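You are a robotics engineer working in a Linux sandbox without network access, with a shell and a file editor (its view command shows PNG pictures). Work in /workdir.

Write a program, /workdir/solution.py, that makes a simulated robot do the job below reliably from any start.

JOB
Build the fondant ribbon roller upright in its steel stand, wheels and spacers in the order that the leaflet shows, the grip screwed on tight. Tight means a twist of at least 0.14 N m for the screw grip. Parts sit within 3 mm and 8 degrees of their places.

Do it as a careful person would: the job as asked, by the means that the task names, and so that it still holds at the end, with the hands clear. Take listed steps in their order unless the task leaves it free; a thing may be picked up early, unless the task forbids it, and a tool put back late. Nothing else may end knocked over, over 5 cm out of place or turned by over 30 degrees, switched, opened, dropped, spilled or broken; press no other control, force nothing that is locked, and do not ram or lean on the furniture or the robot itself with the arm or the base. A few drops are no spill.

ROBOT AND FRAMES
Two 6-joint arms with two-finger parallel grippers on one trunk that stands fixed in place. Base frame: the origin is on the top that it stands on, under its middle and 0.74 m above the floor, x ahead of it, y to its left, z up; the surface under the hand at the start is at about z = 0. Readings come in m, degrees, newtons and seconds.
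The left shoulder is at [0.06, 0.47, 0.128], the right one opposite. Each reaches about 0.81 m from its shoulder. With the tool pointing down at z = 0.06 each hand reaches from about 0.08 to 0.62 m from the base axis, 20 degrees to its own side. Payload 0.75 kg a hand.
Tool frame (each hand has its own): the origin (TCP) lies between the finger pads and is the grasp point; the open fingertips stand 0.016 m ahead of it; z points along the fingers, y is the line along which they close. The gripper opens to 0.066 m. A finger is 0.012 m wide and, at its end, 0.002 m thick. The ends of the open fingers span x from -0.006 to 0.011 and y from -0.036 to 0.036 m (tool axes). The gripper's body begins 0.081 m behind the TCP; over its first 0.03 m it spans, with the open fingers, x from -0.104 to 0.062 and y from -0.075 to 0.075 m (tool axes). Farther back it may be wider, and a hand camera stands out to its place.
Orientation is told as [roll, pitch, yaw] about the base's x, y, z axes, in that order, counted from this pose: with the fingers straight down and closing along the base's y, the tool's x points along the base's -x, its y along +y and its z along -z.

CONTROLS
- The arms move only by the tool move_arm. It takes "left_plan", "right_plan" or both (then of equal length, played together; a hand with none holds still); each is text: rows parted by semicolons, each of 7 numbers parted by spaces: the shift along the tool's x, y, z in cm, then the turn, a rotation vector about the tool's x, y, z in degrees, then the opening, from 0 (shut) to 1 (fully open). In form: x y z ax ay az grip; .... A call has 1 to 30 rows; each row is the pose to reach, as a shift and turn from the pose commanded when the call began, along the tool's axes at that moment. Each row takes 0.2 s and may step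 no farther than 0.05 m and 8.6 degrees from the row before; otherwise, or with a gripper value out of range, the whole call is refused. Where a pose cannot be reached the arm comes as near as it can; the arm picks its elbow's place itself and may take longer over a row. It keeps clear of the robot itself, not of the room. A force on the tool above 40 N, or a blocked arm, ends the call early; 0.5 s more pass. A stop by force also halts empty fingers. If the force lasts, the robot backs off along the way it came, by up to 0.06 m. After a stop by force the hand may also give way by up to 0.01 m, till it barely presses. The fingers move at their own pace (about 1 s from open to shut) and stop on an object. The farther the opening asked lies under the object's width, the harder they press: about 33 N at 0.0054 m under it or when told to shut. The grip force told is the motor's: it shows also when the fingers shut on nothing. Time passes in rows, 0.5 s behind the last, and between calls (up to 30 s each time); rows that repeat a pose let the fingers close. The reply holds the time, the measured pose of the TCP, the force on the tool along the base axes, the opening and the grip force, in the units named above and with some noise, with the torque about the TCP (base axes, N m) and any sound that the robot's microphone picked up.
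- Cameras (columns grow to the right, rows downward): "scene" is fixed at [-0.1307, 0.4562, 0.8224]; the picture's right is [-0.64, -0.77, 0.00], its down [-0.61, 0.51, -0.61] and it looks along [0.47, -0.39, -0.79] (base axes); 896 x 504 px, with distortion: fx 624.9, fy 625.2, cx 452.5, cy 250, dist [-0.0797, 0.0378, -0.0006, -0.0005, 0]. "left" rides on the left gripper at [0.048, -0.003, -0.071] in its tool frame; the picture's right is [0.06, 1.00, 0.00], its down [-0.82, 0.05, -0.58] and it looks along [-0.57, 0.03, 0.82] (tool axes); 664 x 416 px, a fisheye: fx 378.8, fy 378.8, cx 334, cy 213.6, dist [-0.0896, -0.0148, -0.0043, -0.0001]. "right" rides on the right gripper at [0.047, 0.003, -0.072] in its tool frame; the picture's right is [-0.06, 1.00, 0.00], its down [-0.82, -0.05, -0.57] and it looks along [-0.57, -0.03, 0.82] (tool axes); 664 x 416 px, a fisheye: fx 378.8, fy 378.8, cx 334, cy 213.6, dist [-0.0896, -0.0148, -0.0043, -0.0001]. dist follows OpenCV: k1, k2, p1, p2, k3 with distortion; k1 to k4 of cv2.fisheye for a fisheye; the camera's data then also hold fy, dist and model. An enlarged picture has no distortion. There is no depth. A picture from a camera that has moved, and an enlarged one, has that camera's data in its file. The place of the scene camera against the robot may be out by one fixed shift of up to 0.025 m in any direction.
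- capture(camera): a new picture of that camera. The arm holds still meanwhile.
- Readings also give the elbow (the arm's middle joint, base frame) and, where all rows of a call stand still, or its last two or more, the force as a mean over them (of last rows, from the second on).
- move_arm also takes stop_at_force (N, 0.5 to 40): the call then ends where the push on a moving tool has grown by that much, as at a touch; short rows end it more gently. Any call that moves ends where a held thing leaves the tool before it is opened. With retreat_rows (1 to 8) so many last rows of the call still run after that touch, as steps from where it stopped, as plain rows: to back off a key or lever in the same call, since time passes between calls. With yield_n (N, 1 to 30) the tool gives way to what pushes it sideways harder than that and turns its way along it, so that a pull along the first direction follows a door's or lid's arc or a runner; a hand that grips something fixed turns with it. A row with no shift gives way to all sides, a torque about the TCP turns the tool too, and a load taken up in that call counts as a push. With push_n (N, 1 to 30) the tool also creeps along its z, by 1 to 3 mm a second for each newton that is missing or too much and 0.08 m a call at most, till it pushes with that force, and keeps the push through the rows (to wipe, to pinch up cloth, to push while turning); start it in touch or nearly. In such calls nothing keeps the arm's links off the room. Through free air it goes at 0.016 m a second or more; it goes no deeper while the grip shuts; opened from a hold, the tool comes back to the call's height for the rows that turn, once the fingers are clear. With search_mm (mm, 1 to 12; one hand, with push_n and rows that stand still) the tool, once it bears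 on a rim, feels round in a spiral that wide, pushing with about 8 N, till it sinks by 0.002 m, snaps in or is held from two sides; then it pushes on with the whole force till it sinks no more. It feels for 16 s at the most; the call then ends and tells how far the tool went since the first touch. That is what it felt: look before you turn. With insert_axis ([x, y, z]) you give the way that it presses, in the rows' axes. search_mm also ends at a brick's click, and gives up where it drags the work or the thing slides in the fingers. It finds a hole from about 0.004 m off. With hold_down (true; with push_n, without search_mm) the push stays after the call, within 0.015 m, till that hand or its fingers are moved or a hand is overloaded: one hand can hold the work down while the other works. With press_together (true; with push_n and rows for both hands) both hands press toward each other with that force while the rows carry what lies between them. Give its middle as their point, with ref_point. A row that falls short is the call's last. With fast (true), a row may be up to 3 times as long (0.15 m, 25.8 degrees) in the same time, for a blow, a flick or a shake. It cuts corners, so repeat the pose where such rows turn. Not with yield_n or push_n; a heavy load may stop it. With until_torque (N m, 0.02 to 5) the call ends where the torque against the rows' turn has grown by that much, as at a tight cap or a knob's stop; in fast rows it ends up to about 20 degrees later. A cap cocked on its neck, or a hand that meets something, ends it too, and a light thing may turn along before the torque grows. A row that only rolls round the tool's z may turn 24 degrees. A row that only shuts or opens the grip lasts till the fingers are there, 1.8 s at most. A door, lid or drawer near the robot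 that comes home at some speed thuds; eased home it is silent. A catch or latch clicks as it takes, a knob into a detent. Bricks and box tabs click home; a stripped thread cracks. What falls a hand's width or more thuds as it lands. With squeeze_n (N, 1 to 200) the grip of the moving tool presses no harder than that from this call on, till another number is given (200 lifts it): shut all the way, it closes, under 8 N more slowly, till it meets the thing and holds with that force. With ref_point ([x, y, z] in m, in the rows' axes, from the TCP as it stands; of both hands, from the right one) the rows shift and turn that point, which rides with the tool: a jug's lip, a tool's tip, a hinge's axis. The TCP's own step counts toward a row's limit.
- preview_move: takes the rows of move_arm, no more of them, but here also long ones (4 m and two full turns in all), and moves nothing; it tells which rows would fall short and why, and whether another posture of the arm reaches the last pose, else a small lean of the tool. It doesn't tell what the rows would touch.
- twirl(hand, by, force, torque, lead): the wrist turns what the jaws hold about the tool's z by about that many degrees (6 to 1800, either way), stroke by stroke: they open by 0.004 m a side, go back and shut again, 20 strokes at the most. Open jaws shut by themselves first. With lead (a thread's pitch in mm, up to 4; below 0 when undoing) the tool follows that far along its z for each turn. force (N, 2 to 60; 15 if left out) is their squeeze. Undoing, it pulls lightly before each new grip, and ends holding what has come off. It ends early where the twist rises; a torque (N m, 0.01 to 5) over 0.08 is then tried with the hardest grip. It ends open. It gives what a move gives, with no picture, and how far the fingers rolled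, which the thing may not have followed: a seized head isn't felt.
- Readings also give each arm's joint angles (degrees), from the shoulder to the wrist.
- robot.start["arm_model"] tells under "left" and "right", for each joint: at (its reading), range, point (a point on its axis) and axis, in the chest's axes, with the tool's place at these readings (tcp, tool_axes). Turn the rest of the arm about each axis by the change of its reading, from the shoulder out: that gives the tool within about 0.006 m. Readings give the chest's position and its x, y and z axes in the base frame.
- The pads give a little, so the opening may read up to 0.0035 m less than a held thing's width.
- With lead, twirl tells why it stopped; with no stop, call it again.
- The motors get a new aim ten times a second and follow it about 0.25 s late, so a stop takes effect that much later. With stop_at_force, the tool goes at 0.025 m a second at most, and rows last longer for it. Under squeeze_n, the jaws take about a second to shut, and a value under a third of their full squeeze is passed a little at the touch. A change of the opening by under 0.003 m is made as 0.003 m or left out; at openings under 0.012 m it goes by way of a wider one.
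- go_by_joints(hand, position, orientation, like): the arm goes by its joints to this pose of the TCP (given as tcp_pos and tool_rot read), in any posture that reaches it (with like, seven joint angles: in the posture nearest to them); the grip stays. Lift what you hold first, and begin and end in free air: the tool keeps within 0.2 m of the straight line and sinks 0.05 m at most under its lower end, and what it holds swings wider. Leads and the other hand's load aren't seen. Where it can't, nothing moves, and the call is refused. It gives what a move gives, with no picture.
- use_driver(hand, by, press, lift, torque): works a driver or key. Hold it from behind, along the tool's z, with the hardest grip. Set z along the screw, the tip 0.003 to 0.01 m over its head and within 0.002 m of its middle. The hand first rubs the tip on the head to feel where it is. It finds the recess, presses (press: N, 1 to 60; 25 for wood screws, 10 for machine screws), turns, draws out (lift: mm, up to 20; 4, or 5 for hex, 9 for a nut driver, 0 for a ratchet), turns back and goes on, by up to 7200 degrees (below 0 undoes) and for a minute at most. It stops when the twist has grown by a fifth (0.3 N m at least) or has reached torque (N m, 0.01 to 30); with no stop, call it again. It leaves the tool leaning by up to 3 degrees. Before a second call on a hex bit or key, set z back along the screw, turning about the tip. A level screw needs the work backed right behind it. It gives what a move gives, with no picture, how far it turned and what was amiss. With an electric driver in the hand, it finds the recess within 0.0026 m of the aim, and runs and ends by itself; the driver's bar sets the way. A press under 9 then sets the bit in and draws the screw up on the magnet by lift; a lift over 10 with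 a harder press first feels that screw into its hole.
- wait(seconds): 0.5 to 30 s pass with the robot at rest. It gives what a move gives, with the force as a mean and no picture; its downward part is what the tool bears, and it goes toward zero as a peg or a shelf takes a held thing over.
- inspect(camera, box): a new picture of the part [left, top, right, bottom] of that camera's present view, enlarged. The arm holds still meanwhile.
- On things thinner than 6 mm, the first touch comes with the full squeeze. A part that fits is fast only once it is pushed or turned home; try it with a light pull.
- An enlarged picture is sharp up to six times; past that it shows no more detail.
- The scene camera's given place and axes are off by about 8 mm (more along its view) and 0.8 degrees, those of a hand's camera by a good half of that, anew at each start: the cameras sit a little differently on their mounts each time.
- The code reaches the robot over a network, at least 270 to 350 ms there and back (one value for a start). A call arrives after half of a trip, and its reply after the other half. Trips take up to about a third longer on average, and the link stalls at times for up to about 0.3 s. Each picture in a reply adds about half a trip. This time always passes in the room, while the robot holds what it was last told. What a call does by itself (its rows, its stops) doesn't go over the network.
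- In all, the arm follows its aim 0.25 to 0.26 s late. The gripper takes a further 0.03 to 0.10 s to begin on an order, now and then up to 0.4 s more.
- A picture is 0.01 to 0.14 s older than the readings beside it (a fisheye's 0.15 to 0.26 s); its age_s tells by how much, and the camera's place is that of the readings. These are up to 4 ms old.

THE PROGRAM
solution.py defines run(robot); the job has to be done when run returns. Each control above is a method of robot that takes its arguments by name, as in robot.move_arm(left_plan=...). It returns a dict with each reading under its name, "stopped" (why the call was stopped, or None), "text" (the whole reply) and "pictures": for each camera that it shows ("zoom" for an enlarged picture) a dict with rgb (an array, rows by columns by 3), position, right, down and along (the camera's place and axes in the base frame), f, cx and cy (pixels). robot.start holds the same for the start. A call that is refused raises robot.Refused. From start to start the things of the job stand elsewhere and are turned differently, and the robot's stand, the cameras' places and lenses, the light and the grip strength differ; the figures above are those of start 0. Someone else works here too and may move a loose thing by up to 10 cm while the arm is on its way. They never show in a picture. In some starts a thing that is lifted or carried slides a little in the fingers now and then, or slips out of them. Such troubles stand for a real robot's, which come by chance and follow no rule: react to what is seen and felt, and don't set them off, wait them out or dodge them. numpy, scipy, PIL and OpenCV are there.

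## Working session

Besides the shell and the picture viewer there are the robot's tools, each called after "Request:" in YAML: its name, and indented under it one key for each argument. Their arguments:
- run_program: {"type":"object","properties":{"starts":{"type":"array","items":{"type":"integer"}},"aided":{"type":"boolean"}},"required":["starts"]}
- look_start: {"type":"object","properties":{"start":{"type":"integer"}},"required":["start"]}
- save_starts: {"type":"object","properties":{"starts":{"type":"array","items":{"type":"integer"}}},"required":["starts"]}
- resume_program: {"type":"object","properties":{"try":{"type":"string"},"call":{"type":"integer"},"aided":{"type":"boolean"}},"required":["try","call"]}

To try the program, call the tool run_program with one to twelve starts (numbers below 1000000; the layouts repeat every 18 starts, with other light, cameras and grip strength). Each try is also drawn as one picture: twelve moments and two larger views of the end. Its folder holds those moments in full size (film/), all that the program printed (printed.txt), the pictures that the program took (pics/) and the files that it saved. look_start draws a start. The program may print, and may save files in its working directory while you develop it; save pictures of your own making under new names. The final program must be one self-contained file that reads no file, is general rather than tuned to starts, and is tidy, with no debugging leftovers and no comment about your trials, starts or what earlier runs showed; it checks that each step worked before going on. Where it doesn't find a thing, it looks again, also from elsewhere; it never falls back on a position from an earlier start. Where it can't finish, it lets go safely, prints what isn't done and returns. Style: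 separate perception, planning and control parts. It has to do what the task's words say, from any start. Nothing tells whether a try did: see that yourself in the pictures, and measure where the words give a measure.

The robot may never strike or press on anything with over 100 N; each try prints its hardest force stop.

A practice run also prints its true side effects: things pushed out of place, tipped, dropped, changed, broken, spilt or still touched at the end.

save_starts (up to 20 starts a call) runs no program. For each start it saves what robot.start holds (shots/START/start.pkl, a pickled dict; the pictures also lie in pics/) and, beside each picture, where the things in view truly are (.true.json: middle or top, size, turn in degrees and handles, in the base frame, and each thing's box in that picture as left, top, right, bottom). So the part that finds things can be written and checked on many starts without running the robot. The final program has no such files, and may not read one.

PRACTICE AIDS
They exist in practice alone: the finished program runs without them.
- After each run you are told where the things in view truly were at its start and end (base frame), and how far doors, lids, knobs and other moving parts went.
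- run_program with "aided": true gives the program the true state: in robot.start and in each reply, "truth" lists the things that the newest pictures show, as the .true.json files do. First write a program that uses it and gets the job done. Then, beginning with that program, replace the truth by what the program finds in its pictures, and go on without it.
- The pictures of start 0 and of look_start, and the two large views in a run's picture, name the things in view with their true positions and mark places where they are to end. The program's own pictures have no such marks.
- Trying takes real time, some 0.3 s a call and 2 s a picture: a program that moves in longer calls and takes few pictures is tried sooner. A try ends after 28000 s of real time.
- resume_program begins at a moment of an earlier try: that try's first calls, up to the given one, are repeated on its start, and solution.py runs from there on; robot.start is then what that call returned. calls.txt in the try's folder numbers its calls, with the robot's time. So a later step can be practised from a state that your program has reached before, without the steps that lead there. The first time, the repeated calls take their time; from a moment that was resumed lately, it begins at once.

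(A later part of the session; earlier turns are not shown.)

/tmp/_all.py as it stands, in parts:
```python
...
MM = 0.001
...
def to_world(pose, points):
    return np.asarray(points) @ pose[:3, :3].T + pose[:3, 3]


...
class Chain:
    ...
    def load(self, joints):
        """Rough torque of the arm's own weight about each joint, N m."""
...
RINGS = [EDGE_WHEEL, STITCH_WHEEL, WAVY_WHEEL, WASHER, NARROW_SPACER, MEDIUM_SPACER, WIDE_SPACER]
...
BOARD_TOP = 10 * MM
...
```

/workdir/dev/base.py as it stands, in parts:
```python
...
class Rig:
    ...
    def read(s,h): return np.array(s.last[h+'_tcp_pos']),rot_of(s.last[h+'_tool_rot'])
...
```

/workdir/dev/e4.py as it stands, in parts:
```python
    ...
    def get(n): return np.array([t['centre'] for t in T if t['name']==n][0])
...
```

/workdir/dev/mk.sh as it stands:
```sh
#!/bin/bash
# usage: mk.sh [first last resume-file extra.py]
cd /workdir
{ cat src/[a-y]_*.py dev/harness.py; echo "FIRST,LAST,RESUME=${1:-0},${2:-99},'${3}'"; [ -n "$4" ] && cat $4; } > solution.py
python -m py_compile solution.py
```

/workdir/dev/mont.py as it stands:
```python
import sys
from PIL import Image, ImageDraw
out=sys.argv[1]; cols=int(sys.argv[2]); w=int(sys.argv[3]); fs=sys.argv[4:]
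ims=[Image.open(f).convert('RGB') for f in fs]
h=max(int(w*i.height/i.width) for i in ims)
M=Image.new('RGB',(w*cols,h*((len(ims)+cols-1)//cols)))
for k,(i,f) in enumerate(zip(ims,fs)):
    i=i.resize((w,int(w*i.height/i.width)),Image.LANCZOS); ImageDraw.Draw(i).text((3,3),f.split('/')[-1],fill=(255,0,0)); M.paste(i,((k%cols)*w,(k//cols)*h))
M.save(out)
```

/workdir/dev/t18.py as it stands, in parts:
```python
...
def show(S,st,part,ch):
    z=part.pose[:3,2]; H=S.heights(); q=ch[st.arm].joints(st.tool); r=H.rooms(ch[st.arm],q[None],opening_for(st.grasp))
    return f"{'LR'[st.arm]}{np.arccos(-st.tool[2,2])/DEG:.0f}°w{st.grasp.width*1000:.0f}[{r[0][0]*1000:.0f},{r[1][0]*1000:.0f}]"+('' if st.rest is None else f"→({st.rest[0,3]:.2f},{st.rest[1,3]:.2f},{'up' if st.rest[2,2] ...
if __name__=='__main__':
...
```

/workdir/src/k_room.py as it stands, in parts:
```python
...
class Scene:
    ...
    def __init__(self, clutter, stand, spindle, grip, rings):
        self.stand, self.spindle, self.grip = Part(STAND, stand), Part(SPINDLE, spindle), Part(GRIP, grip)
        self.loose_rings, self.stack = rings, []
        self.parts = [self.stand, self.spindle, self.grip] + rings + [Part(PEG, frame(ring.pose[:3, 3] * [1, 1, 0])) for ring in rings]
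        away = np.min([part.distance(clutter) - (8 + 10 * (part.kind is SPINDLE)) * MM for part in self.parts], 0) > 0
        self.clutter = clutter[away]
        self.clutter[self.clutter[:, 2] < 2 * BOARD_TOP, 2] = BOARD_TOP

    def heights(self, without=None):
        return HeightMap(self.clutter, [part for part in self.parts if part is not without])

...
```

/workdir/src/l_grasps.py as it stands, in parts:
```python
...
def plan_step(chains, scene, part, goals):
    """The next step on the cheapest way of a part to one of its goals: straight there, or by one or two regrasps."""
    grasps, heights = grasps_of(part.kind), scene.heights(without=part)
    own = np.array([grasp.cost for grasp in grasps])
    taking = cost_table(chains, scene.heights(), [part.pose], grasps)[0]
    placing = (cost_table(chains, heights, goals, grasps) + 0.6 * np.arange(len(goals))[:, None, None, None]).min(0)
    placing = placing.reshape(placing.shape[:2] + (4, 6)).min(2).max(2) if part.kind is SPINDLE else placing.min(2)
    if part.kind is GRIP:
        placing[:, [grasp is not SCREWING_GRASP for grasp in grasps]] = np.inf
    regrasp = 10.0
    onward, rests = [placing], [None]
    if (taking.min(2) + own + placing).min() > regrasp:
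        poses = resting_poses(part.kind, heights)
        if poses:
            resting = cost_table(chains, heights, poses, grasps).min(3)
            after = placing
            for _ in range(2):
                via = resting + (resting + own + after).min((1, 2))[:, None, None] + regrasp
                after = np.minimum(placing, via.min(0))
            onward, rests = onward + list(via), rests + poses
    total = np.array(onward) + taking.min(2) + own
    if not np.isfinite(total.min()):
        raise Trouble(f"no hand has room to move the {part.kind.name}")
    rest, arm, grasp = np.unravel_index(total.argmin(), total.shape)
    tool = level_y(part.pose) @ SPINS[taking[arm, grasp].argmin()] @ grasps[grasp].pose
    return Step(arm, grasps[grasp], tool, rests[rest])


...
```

View /tmp/m.png

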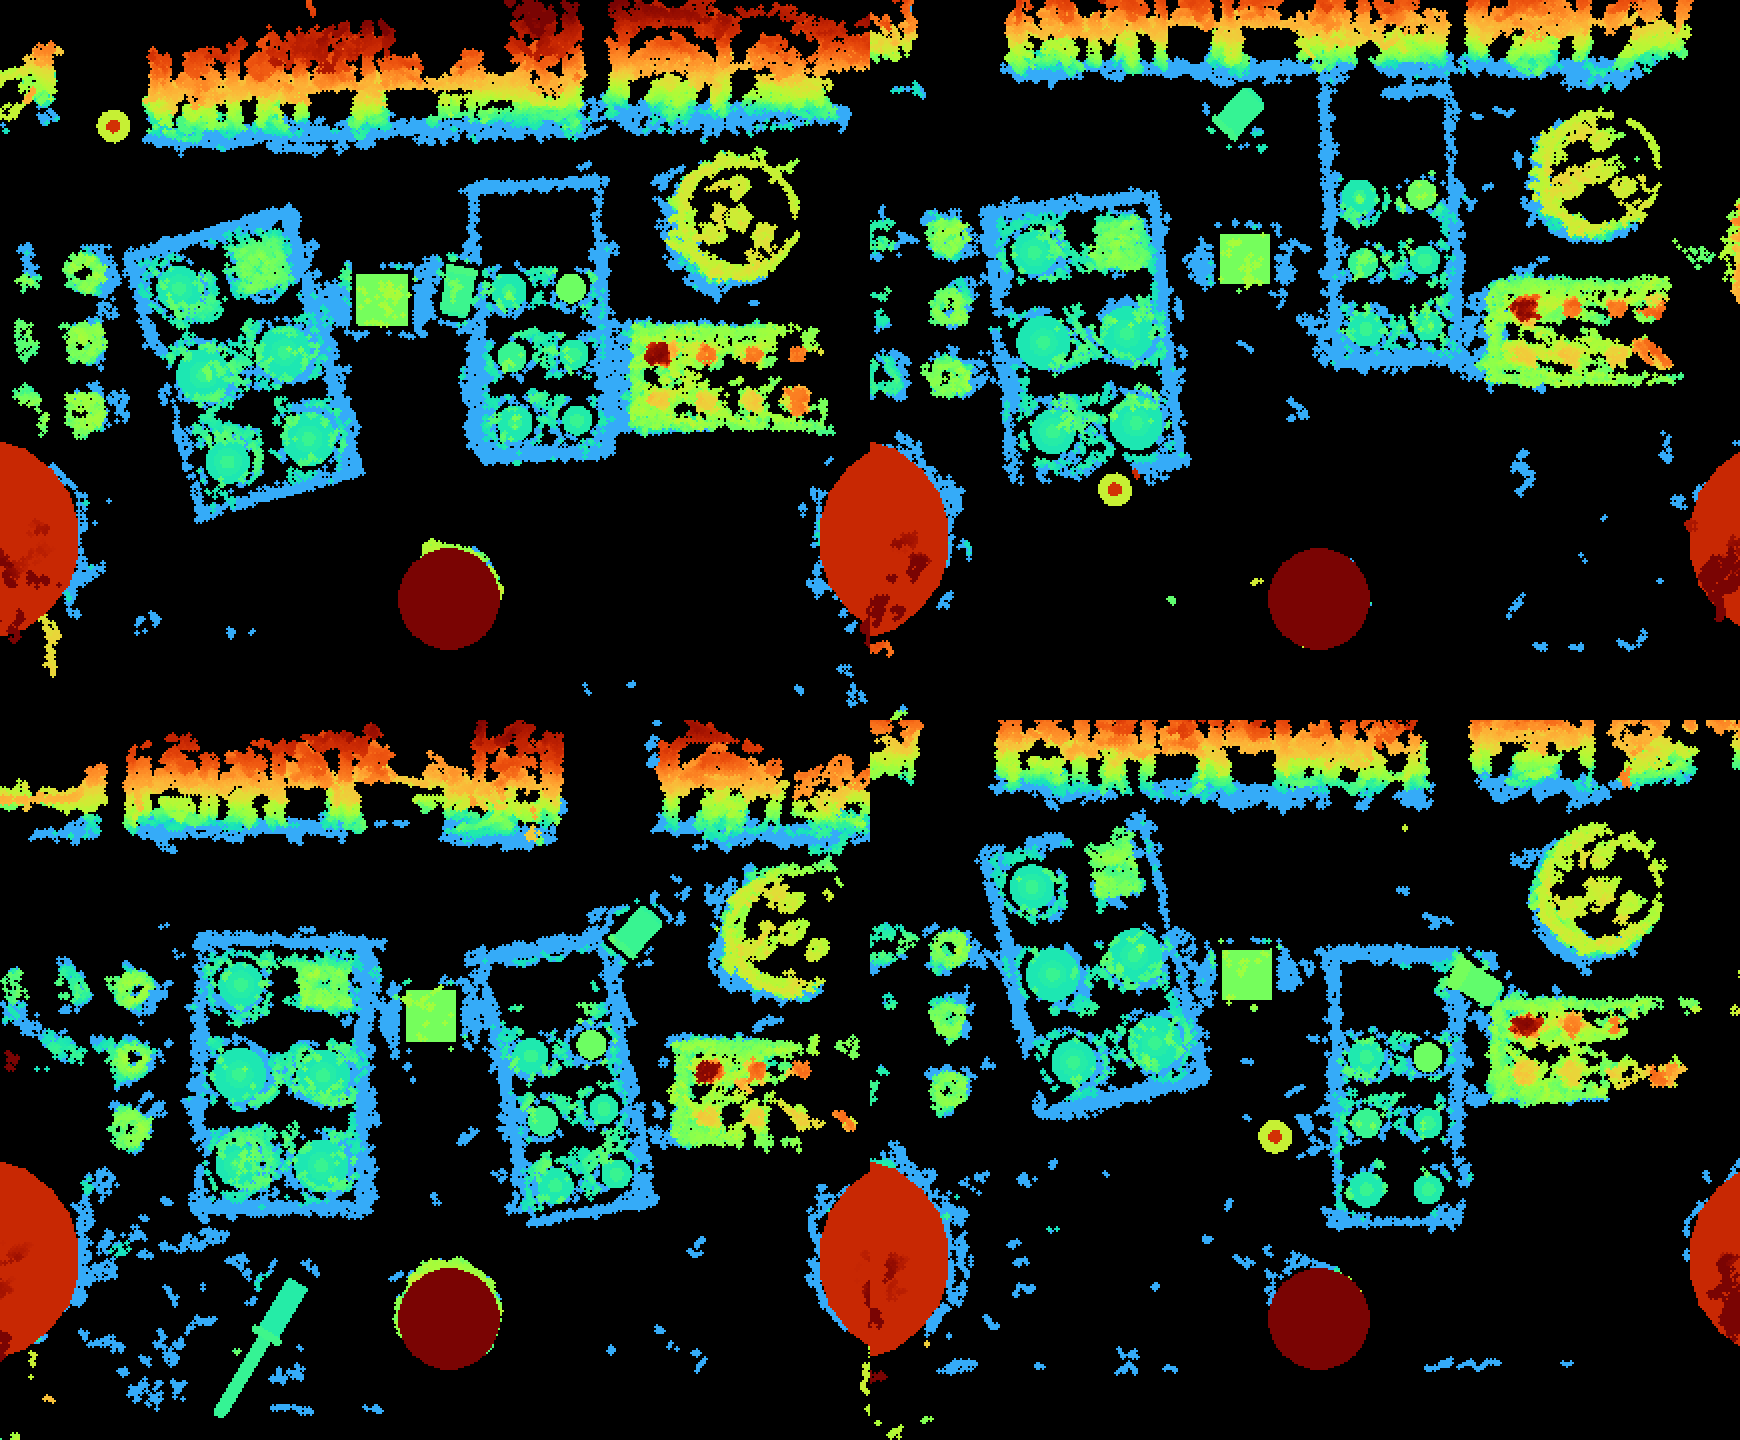

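```bash
cd /workdir && export OMP_NUM_THREADS=1 OPENBLAS_NUM_THREADS=1 && python - <<'E'
p='/workdir/src/k_room.py'; s=open(p).read()
a=s.index("        away = np.min"); b=s.index("    def heights(self")
s=s[:a]+'''        self.clutter = self.without_parts(clutter)

    def without_parts(self, points):
        """Leaves out the points of the known parts, the smear that stereo draws round them, and stray specks."""
        for part in self.parts:
            top = max(to_world(part.pose, solid.corners)[:, 2].max() for solid in part.kind.shape.solids)
            distance, smear = part.distance(points), 0.035 if part.kind in RINGS else 0.02
            points = points[(distance > 8 * MM) & ((distance > smear) | (points[:, 2] > top + 8 * MM) | (points[:, 2] < 1.5 * BOARD_TOP))]
        cells = tuple(np.int32((points[:, :2] - points[:, :2].min(0)) / (6 * MM)).T)
        taken = np.zeros(np.max(cells, 1) + 1, bool)
        taken[cells] = True
        patch = ndimage.label(taken, np.ones((3, 3)))[0][cells]
        points = points[np.bincount(patch)[patch] > 30]
        points[points[:, 2] < 2 * BOARD_TOP, 2] = BOARD_TOP / 2  # a fingertip may graze a board, if there is no better way
        return points

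'''+s[b:]
open(p,'w').write(s)
E
sed -i 's/np.arccos(-st.tool\[2,2\])/np.arccos(min(1,-st.tool[2,2]))/' dev/t18.py
(python dev/t18.py 0 > /tmp/o0 2>&1 & python dev/t18.py 1 > /tmp/o1 2>&1; wait); cat /tmp/o0 /tmp/o1 | sed 's/no hand has room to move the/NO/g'
```

```text
007_start27 [[0.365, 0.149, 0.077], [0.123, 0.109, 0.016]]
  spindle L0°w12[7,28]
  rings L0°w34[7,28] | L0°w52[4,28] | L0°w28[4,28] | L0°w49[7,28] | L0°w28[7,28] | L0°w49[7,28] | L0°w28[7,20] | L0°w52[7,28] | L10°w28[4,28] | L0°w52[4,28] | L0°w34[7,28]
  grip L35°w28[4,20]→(0.16,0.12,up) L0°w28[7,28] 25.3s
008_start19 [[0.118, 0.202, 0.077], [0.494, 0.074, 0.015]]
  spindle L0°w12[4,28]
  rings L0°w34[7,28] | L0°w52[4,28] | R20°w28[4,28] | L0°w49[7,28] | L10°w28[4,28] | L0°w49[7,20] | L30°w28[7,28] | L10°w52[4,14] | R20°w28[4,28] | L0°w52[4,28] | R30°w34[7,20]
  grip L17°w28[4,20]→(0.18,0.08,lie) L36°w28[4,28]→(0.12,-0.08,up) L0°w28[7,28] 35.8s
008_start22 [[0.411, 0.125, 0.077], [0.503, 0.057, 0.015]]
  spindle L0°w12[4,28]
  rings L0°w34[7,28] | L0°w52[4,28] | L0°w28[7,28] | L0°w49[7,28] | L0°w28[7,28] | L0°w49[7,28] | L0°w28[7,28] | L0°w52[7,20] | L10°w28[4,28] | L0°w52[7,28] | L0°w34[7,28]
  grip L25°w28[0,20]→(0.08,0.12,lie) L51°w28[4,20]→(0.12,0.24,up) L0°w28[7,28] 32.0s
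008_start24 [[0.433, 0.097, 0.016], [0.359, 0.14, 0.016]]
  spindle R33°w12[0,4]→(0.12,0.20,up) L0°w12[7,28]
  rings L0°w34[7,28] | L0°w52[4,28] | L0°w28[7,20] | L0°w49[7,28] | L0°w28[7,28] | L0°w28[7,28] | L0°w52[4,28] | L10°w28[4,28] | L0°w52[4,28] | L10°w34[4,20]
  grip L16°w28[4,14]→(0.12,0.12,lie) L43°w28[4,20]→(0.16,0.12,up) L0°w28[7,28] 32.6s
008_start29 [[0.279, -0.092, 0.077], [0.183, -0.276, 0.015]]
  spindle R0°w12[7,28]
  rings R0°w34[7,28] | R0°w52[4,28] | R0°w28[7,28] | R10°w49[7,28] | R0°w28[4,20] | L30°w49[7,28] | R0°w28[7,28] | R10°w52[4,28] | R0°w28[7,28] | R20°w52[4,28] | R0°w34[7,28]
  grip R38°w28[2,28]→(0.12,0.08,up) R0°w28[7,28] 21.6s
008_start31 [[0.433, 0.104, 0.087], [0.135, -0.252, 0.015]]
  spindle L10°w12[7,28]
  rings R0°w34[7,28] | L0°w52[4,28] | R0°w28[4,20] | L10°w49[7,28] | R0°w28[7,28] | L10°w49[7,28] | R0°w28[7,20] | L10°w52[7,28] | R0°w28[7,28] | L10°w52[7,28] | R0°w34[7,28]
  grip R41°w28[0,20]→(0.06,-0.20,up) R0°w28[7,28] 26.9s
008_start45 [[0.365, 0.149, 0.077], [0.123, 0.109, 0.015]]
  spindle L0°w12[7,28]
  rings L0°w34[7,28] | L0°w52[4,28] | L10°w28[7,28] | L0°w49[7,28] | L0°w28[7,28] | L0°w49[7,28] | L0°w28[7,20] | L0°w52[4,28] | L10°w28[4,28] | L0°w52[7,28] | L0°w34[7,28]
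  grip L51°w28[0,14]→(0.12,0.24,up) L0°w28[7,28] 22.1s
008_start18 [[0.47, 0.339, 0.077], [0.306, -0.006, 0.016]]
  spindle L0°w12[4,28]
  rings L0°w34[7,28] | L0°w52[4,28] | R20°w28[4,28] | L0°w49[7,28] | L0°w28[7,28] | L0°w49[7,28] | L20°w28[7,20] | L0°w52[4,28] | R20°w28[7,28] | L0°w52[4,28] | L10°w34[7,20]
  grip R17°w28[4,10]→(0.08,-0.16,lie) R43°w28[4,20]→(0.20,0.04,up) L0°w28[4,20] 33.4s
008_start21 [[0.185, 0.041, 0.077], [0.338, -0.161, 0.018]]
  spindle L0°w12[7,28]
  rings L0°w34[7,28] | L0°w52[4,28] | L10°w28[7,28] | L0°w49[7,28] | L0°w28[7,28] | L0°w49[7,28] | L10°w28[7,28] | L0°w52[4,28] | L30°w28[7,28] | L0°w52[4,28] | L0°w34[4,28]
  grip R21°w28[2,14]→(0.16,0.10,lie) L51°w28[4,20]→(0.14,0.20,up) L0°w28[7,28] 31.8s
008_start23 [[0.172, 0.276, 0.077], [0.305, 0.093, 0.015]]
  spindle L0°w12[7,28]
  rings L0°w34[4,28] | L0°w52[4,28] | R20°w28[7,28] | L0°w49[7,28] | L0°w28[7,28] | L0°w49[7,28] | L20°w28[7,28] | L0°w52[4,28] | L20°w28[4,28] | L0°w52[7,28] | L0°w34[7,28]
  grip L27°w28[0,20]→(0.20,0.06,up) L0°w28[7,28] 24.2s
008_start26 [[-0.037, 0.19, 0.017], [0.384, -0.186, 0.015]]
  spindle L35°w12[2,28]
  rings L10°w34[7,28] | L10°w52[4,20] | R0°w28[7,28] | L0°w49[4,28] | R0°w28[7,28] | L0°w49[7,28] | R10°w28[7,28] | L0°w52[7,28] | R10°w28[4,28] | L0°w52[4,28] | L10°w34[7,28]
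  grip NO screw grip 21.5s
008_start30 [[0.428, 0.024, 0.087], [0.432, -0.085, 0.017]]
  spindle R50°w12[4,28]
  rings R0°w34[4,28] | R0°w52[7,28] | R0°w28[7,28] | L10°w49[7,28] | R10°w28[7,28] | L10°w49[7,28] | R0°w28[7,28] | L10°w52[4,20] | R0°w28[7,28] | L10°w52[4,28] | R0°w34[4,28]
  grip R4°w28[4,14]→(0.08,-0.26,lie) R43°w28[4,20]→(0.12,-0.24,up) R0°w28[7,28] 32.7s
008_start33 [[0.194, -0.004, 0.077], [0.348, -0.228, 0.014]]
  spindle L0°w12[7,28]
  rings R0°w34[4,28] | L0°w52[4,28] | R0°w28[4,28] | L0°w49[4,28] | R0°w28[4,28] | L0°w49[7,28] | R0°w28[7,28] | L0°w52[4,28] | R10°w28[7,28] | L0°w52[4,28] | R10°w34[7,28]
  grip R3°w28[4,20]→(0.08,-0.20,lie) R43°w28[4,20]→(0.10,0.18,up) L0°w28[7,28] 33.0s
```

```bash
cd /workdir && dev/mk.sh
```

```text
(no output)
```

Request:
run_program:
  starts: [27,29]
  aided: true

```text
start 27: the program ran to its end; ended at 896 s after 356 calls; force stops 0; side effects: none; picture: runs/009_start27/film.png
truly, at the start (base frame, m): roller spindle middle [0.365, 0.149, 0.077], turned -97.0 degrees; washer middle [0.291, 0.012, 0.022], turned -79.0 degrees; edge wheel middle [0.303, 0.259, 0.023], turned -89.0 degrees; narrow spacer middle [0.174, -0.075, 0.023], turned -79.0 degrees; stitch wheel middle [0.212, 0.342, 0.023], turned -89.0 degrees; medium spacer middle [0.227, -0.001, 0.025], turned -79.0 degrees; stitch wheel middle [0.392, 0.344, 0.023], turned -89.0 degrees; narrow spacer middle [0.239, -0.062, 0.023], turned -79.0 degrees; edge wheel middle [0.213, 0.258, 0.023], turned -89.0 degrees; wide spacer middle [0.304, -0.049, 0.03], turned -79.0 degrees; wavy wheel middle [0.302, 0.343, 0.023], turned -89.0 degrees; washer middle [0.162, -0.014, 0.022], turned -79.0 degrees; screw grip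 middle [0.123, 0.11, 0.015], turned -129.0 degrees; pinstriped tier middle [0.308, -0.49, 0.054], turned -90.0 degrees; cake leaflet middle [0.582, -0.32, 0.133], turned -90.0 degrees; long dowel straw middle [0.246, -0.297, 0.067], turned 90.0 degrees
truly, at the end (base frame, m): roller spindle middle [0.298, 0.12, 0.085], turned -92.0 degrees; washer middle [0.298, 0.12, 0.072], turned -94.0 degrees; edge wheel middle [0.298, 0.12, 0.077], turned -109.0 degrees; stitch wheel middle [0.298, 0.12, 0.103], turned -110.0 degrees; medium spacer middle [0.298, 0.12, 0.096], turned -126.0 degrees; stitch wheel middle [0.298, 0.12, 0.088], turned 176.0 degrees; narrow spacer middle [0.298, 0.12, 0.082], turned 164.0 degrees; edge wheel middle [0.298, 0.12, 0.114], turned -110.0 degrees; wide spacer middle [0.298, 0.12, 0.127], turned -85.0 degrees; wavy wheel middle [0.297, 0.12, 0.139], turned -65.0 degrees; washer middle [0.298, 0.12, 0.144], turned -51.0 degrees; screw grip middle [0.298, 0.12, 0.174], turned -66.0 degrees; pinstriped tier middle [0.308, -0.49, 0.054], turned -90.0 degrees; spacer peg board middle [0.269, -0.024, 0.015], turned -79.0 degrees; wheel peg board middle [0.302, 0.301, 0.018], turned -89.0 degrees; long dowel straw middle [0.246, -0.297, 0.067], turned 90.0 degrees
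  gap=0.0261 force=24.9
 hand #51 sup 0.53/161 moved [ 0.7 -0.5 -0.3] [ 0.5  0.1 -0. ] 
 down  miss=[ 0.4 -1.   0.8]
 take #52 sup 0.48/192 moved [ 1. -2.  0.] [0. 0. 0.] arm=left width=0.0277 rest=False
 at  miss=[-0.1 -0.3 -1.2]
 shut  gap=0.0261 force=24.7
 hand #53 sup 0.45/138 moved [-0.9  0.9  0.7] [-0.5 -0.   0. ] 
 tip #54 sup 0.46/48 moved [ 1.2 -0.2  0. ] [0. 0. 0.] 
 over  miss=[-0.6 -0.5  0.9] turn=[-0.4  0.2  0.3]
== over call 349 t=695
 in  stopped=None miss=[ 0.9 -0.2  4.2] force=[5.8, -7.8, 7.7]
 twirl  stopped=None text=t: 763.9
left_tcp_pos: [0.2976, 0.1271, 0.1923]
left_tool_rot: [2.5, -2.1, 153.4]
left_contact_force: [3.4, -4.7, 3.5]
left_mean force: [2.98, -4.4, 2.19]
left_torque: [0.25, 0.11, -0.02]
left_finger_gap: 0.066
left_grip_force: 0.1
left_joint angles: [53.8, 11.9, 0.0, 81.5, 3.1, 87.3, -153.0]
left_elbow: [0.1309, 0.3731, 0.409]
right_tcp_pos: [0.2511, -0.495, 0.3007]
right_tool_rot: [1.9, 0.2, 2.1]
right_contact_force: [0.0, 0.5, -0.4]
right_mean force: [0.08, 0.05, -0.08]
right_torque: [0.0, -0.01, 0.01]
right_finger_gap: 0.066
right_grip_force: 0.0
right_joint angles: [-9.4, -29.1, 0.0, 103. miss=[ 1.6 -0.6 -2. ]
 twirl  stopped=None text=t: 829.7
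left_tcp_pos: [0.2963, 0.128, 0.1862]
left_tool_rot: [2.6, -2.1, 152.0]
left_contact_force: [-2.7, 2.8, -2.4]
left_mean force: [-2.82, 3.37, -2.84]
left_torque: [-0.08, -0.15, 0.04]
left_finger_gap: 0.0416
left_grip_force: 0.1
left_joint angles: [53.8, 11.7, 0.0, 82.9, 3.3, 86.1, -154.5]
left_elbow: [0.1301, 0.3739, 0.4099]
right_tcp_pos: [0.2511, -0.495, 0.3007]
right_tool_rot: [1.9, 0.2, 2.1]
right_contact_force: [-0.8, -0.8, -0.9]
right_mean force: [-0.03, 0.1, 0.0]
right_torque: [-0.01, -0.02, -0.03]
right_finger_gap: 0.066
right_grip_force: 0.2
right_joint angles: [-9.4, -29.1, 0 miss=[ 0.2  0.3 -8.1]
 twirl  stopped=None text=t: 891.1
left_tcp_pos: [0.2963, 0.1272, 0.1856]
left_tool_rot: [2.3, -2.1, 155.6]
left_contact_force: [0.0, 0.5, -0.8]
left_mean force: [-0.25, -0.15, -0.23]
left_torque: [-0.07, -0.12, 0.03]
left_finger_gap: 0.0413
left_grip_force: 0.0
left_joint angles: [53.9, 11.8, 0.0, 82.8, 3.0, 86.1, -150.7]
left_elbow: [0.1312, 0.3729, 0.409]
right_tcp_pos: [0.2511, -0.495, 0.3007]
right_tool_rot: [1.9, 0.2, 2.1]
right_contact_force: [0.9, 0.0, 0.6]
right_mean force: [-0.1, -0.05, -0.21]
right_torque: [-0.03, 0.0, 0.0]
right_finger_gap: 0.066
right_grip_force: 0.0
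right_joint angles: [-9.4, -29.1, 0.0,  miss=[ 0.4 -0.4 -8.6]
== 13 call 356 t=895
cpu 90 t 895.4

start 29: the program ran to its end; ended at 152 s after 55 calls; force stops 0; side effects: none; picture: runs/009_start29/film.png
truly, at the start (base frame, m): roller spindle middle [0.279, -0.092, 0.077], turned -77.0 degrees; washer middle [0.408, -0.22, 0.022], turned -98.0 degrees; edge wheel middle [0.36, -0.005, 0.023], turned -86.0 degrees; narrow spacer middle [0.269, -0.263, 0.023], turned -98.0 degrees; stitch wheel middle [0.264, 0.073, 0.023], turned -86.0 degrees; medium spacer middle [0.343, -0.211, 0.025], turned -98.0 degrees; stitch wheel middle [0.444, 0.086, 0.023], turned -86.0 degrees; narrow spacer middle [0.334, -0.272, 0.023], turned -98.0 degrees; edge wheel middle [0.271, -0.011, 0.023], turned -86.0 degrees; wide spacer middle [0.399, -0.282, 0.03], turned -98.0 degrees; wavy wheel middle [0.354, 0.079, 0.023], turned -86.0 degrees; washer middle [0.278, -0.201, 0.022], turned -98.0 degrees; screw grip middle [0.182, -0.275, 0.015], turned -162.0 degrees; centre rod middle [0.296, -0.409, 0.099], turned 90.0 degrees; long dowel straw middle [0.296, -0.455, 0.067], turned 90.0 degrees; short dowel straw middle [0.25, -0.409, 0.049], turned 90.0 degrees
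truly, at the end (base frame, m): roller spindle middle [0.279, -0.092, 0.077], turned -77.0 degrees; washer middle [0.408, -0.22, 0.022], turned -98.0 degrees; edge wheel middle [0.36, -0.005, 0.023], turned -86.0 degrees; narrow spacer middle [0.269, -0.263, 0.023], turned -98.0 degrees; stitch wheel middle [0.264, 0.073, 0.023], turned -86.0 degrees; medium spacer middle [0.343, -0.211, 0.025], turned -98.0 degrees; stitch wheel middle [0.444, 0.086, 0.023], turned -86.0 degrees; narrow spacer middle [0.334, -0.272, 0.023], turned -98.0 degrees; edge wheel middle [0.271, -0.011, 0.023], turned -86.0 degrees; wide spacer middle [0.399, -0.282, 0.03], turned -98.0 degrees; wavy wheel middle [0.354, 0.079, 0.023], turned -86.0 degrees; washer middle [0.278, -0.201, 0.022], turned -98.0 degrees; screw grip middle [0.182, -0.275, 0.015], turned -162.0 degrees; centre rod middle [0.296, -0.409, 0.099], turned 90.0 degrees; long dowel straw middle [0.25, -0.547, 0.067], turned 90.0 degrees; long dowel straw middle [0.296, -0.501, 0.067], turned 90.0 degrees
== 0 call 54 t=124
y", line 1654, in run
    try: dev_run(_R)
         ~~~~~~~^^^^
  File "solution.py", line 1662, in dev_run
    act(); checkpoint(job,str(k))
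    ~~~^^
  File "solution.py", line 1524, in seat_spindle
    arm, held, step = self.fetch(spindle, goals)
                      ~~~~~~~~~~^^^^^^^^^^^^^^^^
  File "solution.py", line 1513, in fetch
    arm, held, step = self.take(part, goals)
                      ~~~~~~~~~^^^^^^^^^^^^^
  File "solution.py", line 1458, in take
    self.travel(arm, arm.chain.joints(shifted(step.tool, UP * HOVER)))
    ~~~~~~~~~~~^^^^^^^^^^^^^^^^^^^^^^^^^^^^^^^^^^^^^^^^^^^^^^^^^^^^^^^
  File "solution.py", line 1396, in travel
    path = route(arm.chain, self.scene.heights(), arm.joints(), joints, max(arm.gap(), arm.opening * FULL_GAP))
  File "solution.py", line 1166, in route
    raise Trouble("the arm has no free way")
<run_path>.Trouble: the arm has no free way

cpu 48 t 151.4
```

```bash
cd /workdir && head -c 9000 runs/009_start27/printed.txt | cut -c1-150 | head -95; python - <<'E'
import pickle
L=pickle.load(open('/workdir/runs/009_start27/log.pkl','rb'))
for n,kw,d in L:
    if n=='twirl': print(kw,d['text'][d['text'].find('chest axes'):][:700],[k for k in d if not k.startswith(('left','right'))],d['real'])
import collections; c=collections.Counter()
for n,kw,d in L: c[n]+=d.get('real',0)
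print(c)
E
```

```text
== 0 call 54 t=124
 take #1 sup 0.50/260 moved [ 1.2 -0.1  0. ] [0.  0.  5.1] arm=left width=0.012 rest=False
 at  miss=[ 1.2  0.  -0.6]
 shut  gap=0.0106 force=25.6
 hand #2 sup 0.64/203 moved [0.  1.3 0.2] [ 0.1  0.7 -4.1] 
 hand #3 sup 0.74/134 moved [ 0.3 -0.4  0.1] [-0.2  0.  -0.7] 
 stand #4 sup 0.67/110 moved [1.  0.6 0. ] [0.  0.  0.1] 
 over  miss=[-0.8 -0.6 -1.5] turn=[-0.2  0.2  0.1]
 in  stopped=None miss=[ 1.2 -2.1  2.7]
 seated #5 sup 0.63/220 moved [ 0.1 -0.2  2.2] [ 0.2  0.5 -0. ] 
== 1 call 76 t=186
 take #6 sup 0.76/91 moved [0.9 0.5 0. ] [0. 0. 0.] arm=left width=0.034 rest=False
 at  miss=[ 0.3  0.  -0.9]
 shut  gap=0.0323 force=24.7
 hand #7 sup 0.48/74 moved [-0.1  1.   0.7] [-0.2  0.6 -0. ] 
 tip #8 sup 0.37/48 moved [ 1.8 -0.4  0. ] [0. 0. 0.] 
 over  miss=[-0.   0.6 -3.3] turn=[0.  0.2 0.1]
 in  stopped=None miss=[2.5 0.1 1.2] drop=26.0 force=[0.4, -2.0, 3.8]
 stacked #9 sup 0.72/37 moved [-0.3  0.   0.3] [ 0.  0. -0.] 
== 2 call 99 t=227
 take #10 sup 0.48/147 moved [0.8 0.6 0. ] [0. 0. 0.] arm=left width=0.052 rest=False
 at  miss=[-0.   1.2 -1.1]
 shut  gap=0.0505 force=24.8
 hand #11 sup 0.39/125 moved [0.6 0.6 0.5] [ 0.2  0.1 -0. ] 
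 tip #12 sup 0.48/48 moved [0.9 0.2 0. ] [0. 0. 0.] 
 over  miss=[ 0.3  0.7 -1.9] turn=[ 0.1 -0.1  0. ]
 in  stopped=None miss=[ 2.   1.6 -0.2] drop=20.0 force=[0.0, -0.8, 3.1]
 stacked #13 sup 0.29/115 moved [-0.4  0.3  3. ] [ 0.  0. -0.] 
== 3 call 121 t=266
 take #14 sup 0.66/81 moved [-0.2  0.9  0. ] [0. 0. 0.] arm=left width=0.028 rest=False
 at  miss=[-0.3  0.2 -3.6]
 shut  gap=0.0251 force=24.7
 hand #15 sup 0.53/60 moved [ 0.7 -0.7  0.7] [-1.6 -0.1 -0. ] 
 tip #16 sup 0.44/48 moved [ 1.2 -0.3  0. ] [0. 0. 0.] 
 over  miss=[-0.   0.1 -0.3] turn=[ 0.  -0.4 -0.1]
 in  stopped=None miss=[ 1.2 -0.5  1. ] drop=20.0 force=[0.9, -1.5, 4.8]
 stacked #17 sup 0.73/50 moved [-0.1 -0.2  0.4] [ 0.  0. -0.] 
== 4 call 142 t=312
 take #18 sup 0.40/204 moved [-0.2  0.7  0. ] [0. 0. 0.] arm=left width=0.0486 rest=False
 at  miss=[ 0.7 -0.6 -1.2]
 shut  gap=0.0475 force=24.9
 hand #19 sup 0.34/187 moved [-0.3 -0.6  0.4] [ 0.  1. -0.] 
 tip #20 sup 0.43/48 moved [ 1.  -0.1  0. ] [0. 0. 0.] 
 over  miss=[ 0.1 -0.2  0.6] turn=[-0.3  0.1 -0.2]
 in  stopped=None miss=[ 0.4 -1.4  0. ] drop=11.0 force=[1.1, 0.1, 4.5]
 stacked #21 sup 0.27/160 moved [0.1 0.5 2.5] [ 0.  0. -0.] 
== 5 call 165 t=358
 take #22 sup 0.60/85 moved [0.3 1.3 0. ] [0. 0. 0.] arm=left width=0.028 rest=False
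 at  miss=[-0.  -0.4 -0.9]
 shut  gap=0.0267 force=24.8
 hand #23 sup 0.69/62 moved [-0.2  0.1  0.1] [ 0.  -0.1 -0. ] 
 tip #24 sup 0.46/48 moved [1.  0.2 0. ] [0. 0. 0.] 
 over  miss=[-0.2  0.3 -0.8] turn=[-0.2  0.  -0. ]
 in  stopped=None miss=[2. 1. 0.] drop=11.0 force=[0.5, -1.5, 4.9]
 stacked #25 sup 0.84/52 moved [ 0.  -0.2  0. ] [ 0.  0. -0.] 
== 6 call 184 t=394
 take #26 sup 0.35/204 moved [0.7 0.3 0. ] [0. 0. 0.] arm=left width=0.0486 rest=False
 at  miss=[ 0.3 -0.1 -1.4]
 shut  gap=0.0475 force=25.6
 hand #27 sup 0.34/186 moved [-0.3  0.9  0.7] [-0.3  0.6  0. ] 
 tip #28 sup 0.48/48 moved [1.1 0.1 0. ] [0. 0. 0.] 
 over  miss=[-0.2 -1.3 -1.7] turn=[-0.4  0.2  0.3]
 in  stopped=None miss=[ 1.7 -1.2  1.4] drop=3.0 force=[0.0, -0.6, 4.8]
 stacked #29 sup 0.27/160 moved [ 0.4 -0.2  1.8] [ 0.  0. -0.] 
== 7 call 205 t=433
 take #30 sup 0.74/81 moved [ 1. -0.  0.] [0. 0. 0.] arm=left width=0.028 rest=False
 at  miss=[ 0.7 -1.7 -3.4]
 shut  gap=0.0254 force=24.9
 hand #31 sup 0.52/60 moved [-0.7  1.1  0.1] [-2.  -0.4  0. ] 
 tip #32 sup 0.45/48 moved [ 1.1 -0.2  0. ] [0. 0. 0.] 
 over  miss=[-0.2 -0.3 -1.4] turn=[ 0.2 -0.3 -0.1]
 in  stopped=None miss=[ 0.9 -0.9  1.3] drop=15.0 force=[0.9, -0.9, 4.4]
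 stacked #33 sup 0.72/49 moved [0.4 0.5 1.1] [ 0.  0. -0.] 
== 8 call 227 t=471
 take #34 sup 0.43/147 moved [1.  0.5 0. ] [0. 0. 0.] arm=left width=0.052 rest=False
 at  miss=[ 0.6 -0.5 -1.4]
 shut  gap=0.0505 force=24.6
 hand #35 sup 0.39/125 moved [0.1 0.6 0.6] [ 0.1  0.1 -0. ] 
 tip #36 sup 0.44/48 moved [ 1.2 -0.2  0. ] [0. 0. 0.] 
 over  miss=[-0.  -0.1  0.6] turn=[-0.3  0.2  0.2]
 in  stopped=None miss=[ 0.8 -0.1 -0.2] drop=3.0 force=[2.3, -3.3, 9.3]
 stacked #37 sup 0.33/116 moved [ 0.8 -0.2  2.7] [ 0.  0. -0.] 
== 9 call 249 t=511
 take #38 sup 0.62/91 moved [1.5 0.8 0. ] [0. 0. 0.] arm=left width=0.028 rest=False
 at  miss=[-0.2  0.1 -0.2]
 shut  gap=0.0271 force=25.0
 hand #39 sup 0.70/64 moved [-0.   0.7  0.2] [-0.3  0.3 -0.1] 
 tip #40 sup 0.42/48 moved [ 1.7 -1.   0. ] [0. 0. 0.] 
 over  miss=[ 0.7  0.6 -0.2] turn=[-0.  -0.4 -0. ]
 in  stopped=None miss=[ 3.2 -0.7  0.9] drop=7.0 force=[1.2, -0.4, 3.7]
 stacked #41 sup 0.74/58 moved [-0.1  0.   0.2] [ 0.  0. -0.] 
== 10 call 270 t=547
 take #42 sup 0.52/146 moved [1.3 0.2 0. ] [0. 0. 0.] arm=left width=0.052 rest=False
 at  miss=[-0.3  0.1 -0.8]
 shut  gap=0.0505 force=25.0
{'hand': 'left', 'by': 1800, 'lead': 2.0, 'torque': 0.2} chest axes: [[1.0, 0.0, 0.0], [0.0, 1.0, 0.0], [0.0, 0.0, 1.0]]
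fingers rolled: 511.0
strokes: 6 ['stopped', 'text', 't', 'chest position', 'chest axes', 'fingers rolled', 'strokes', 'truth', 'pictures', 'real'] 257.0009434223175
{'hand': 'left', 'by': 1800, 'lead': 2.0, 'torque': 0.2} chest axes: [[1.0, 0.0, 0.0], [0.0, 1.0, 0.0], [0.0, 0.0, 1.0]]
fingers rolled: 721.0
strokes: 7 ['stopped', 'text', 't', 'chest position', 'chest axes', 'fingers rolled', 'strokes', 'truth', 'pictures', 'real'] 325.1452579498291
{'hand': 'left', 'by': 1800, 'lead': 2.0, 'torque': 0.2} chest axes: [[1.0, 0.0, 0.0], [0.0, 1.0, 0.0], [0.0, 0.0, 1.0]]
fingers rolled: 601.0
strokes: 7 ['stopped', 'text', 't', 'chest position', 'chest axes', 'fingers rolled', 'strokes', 'truth', 'pictures', 'real'] 313.501256942749
Counter({'move_arm': 1164.081225156784, 'twirl': 895.6474583148956, 'capture': 143.16543698310852, 'go_by_joints': 5.319483041763306, 'inspect': 2.515721082687378, 'start': 0, 'note': 0})
```

```bash
cd /workdir && python dev/mont.py /tmp/m.png 8 230 $(ls runs/009_start27/tr_*.jpg | head -32)
```

```text
(no output)
```

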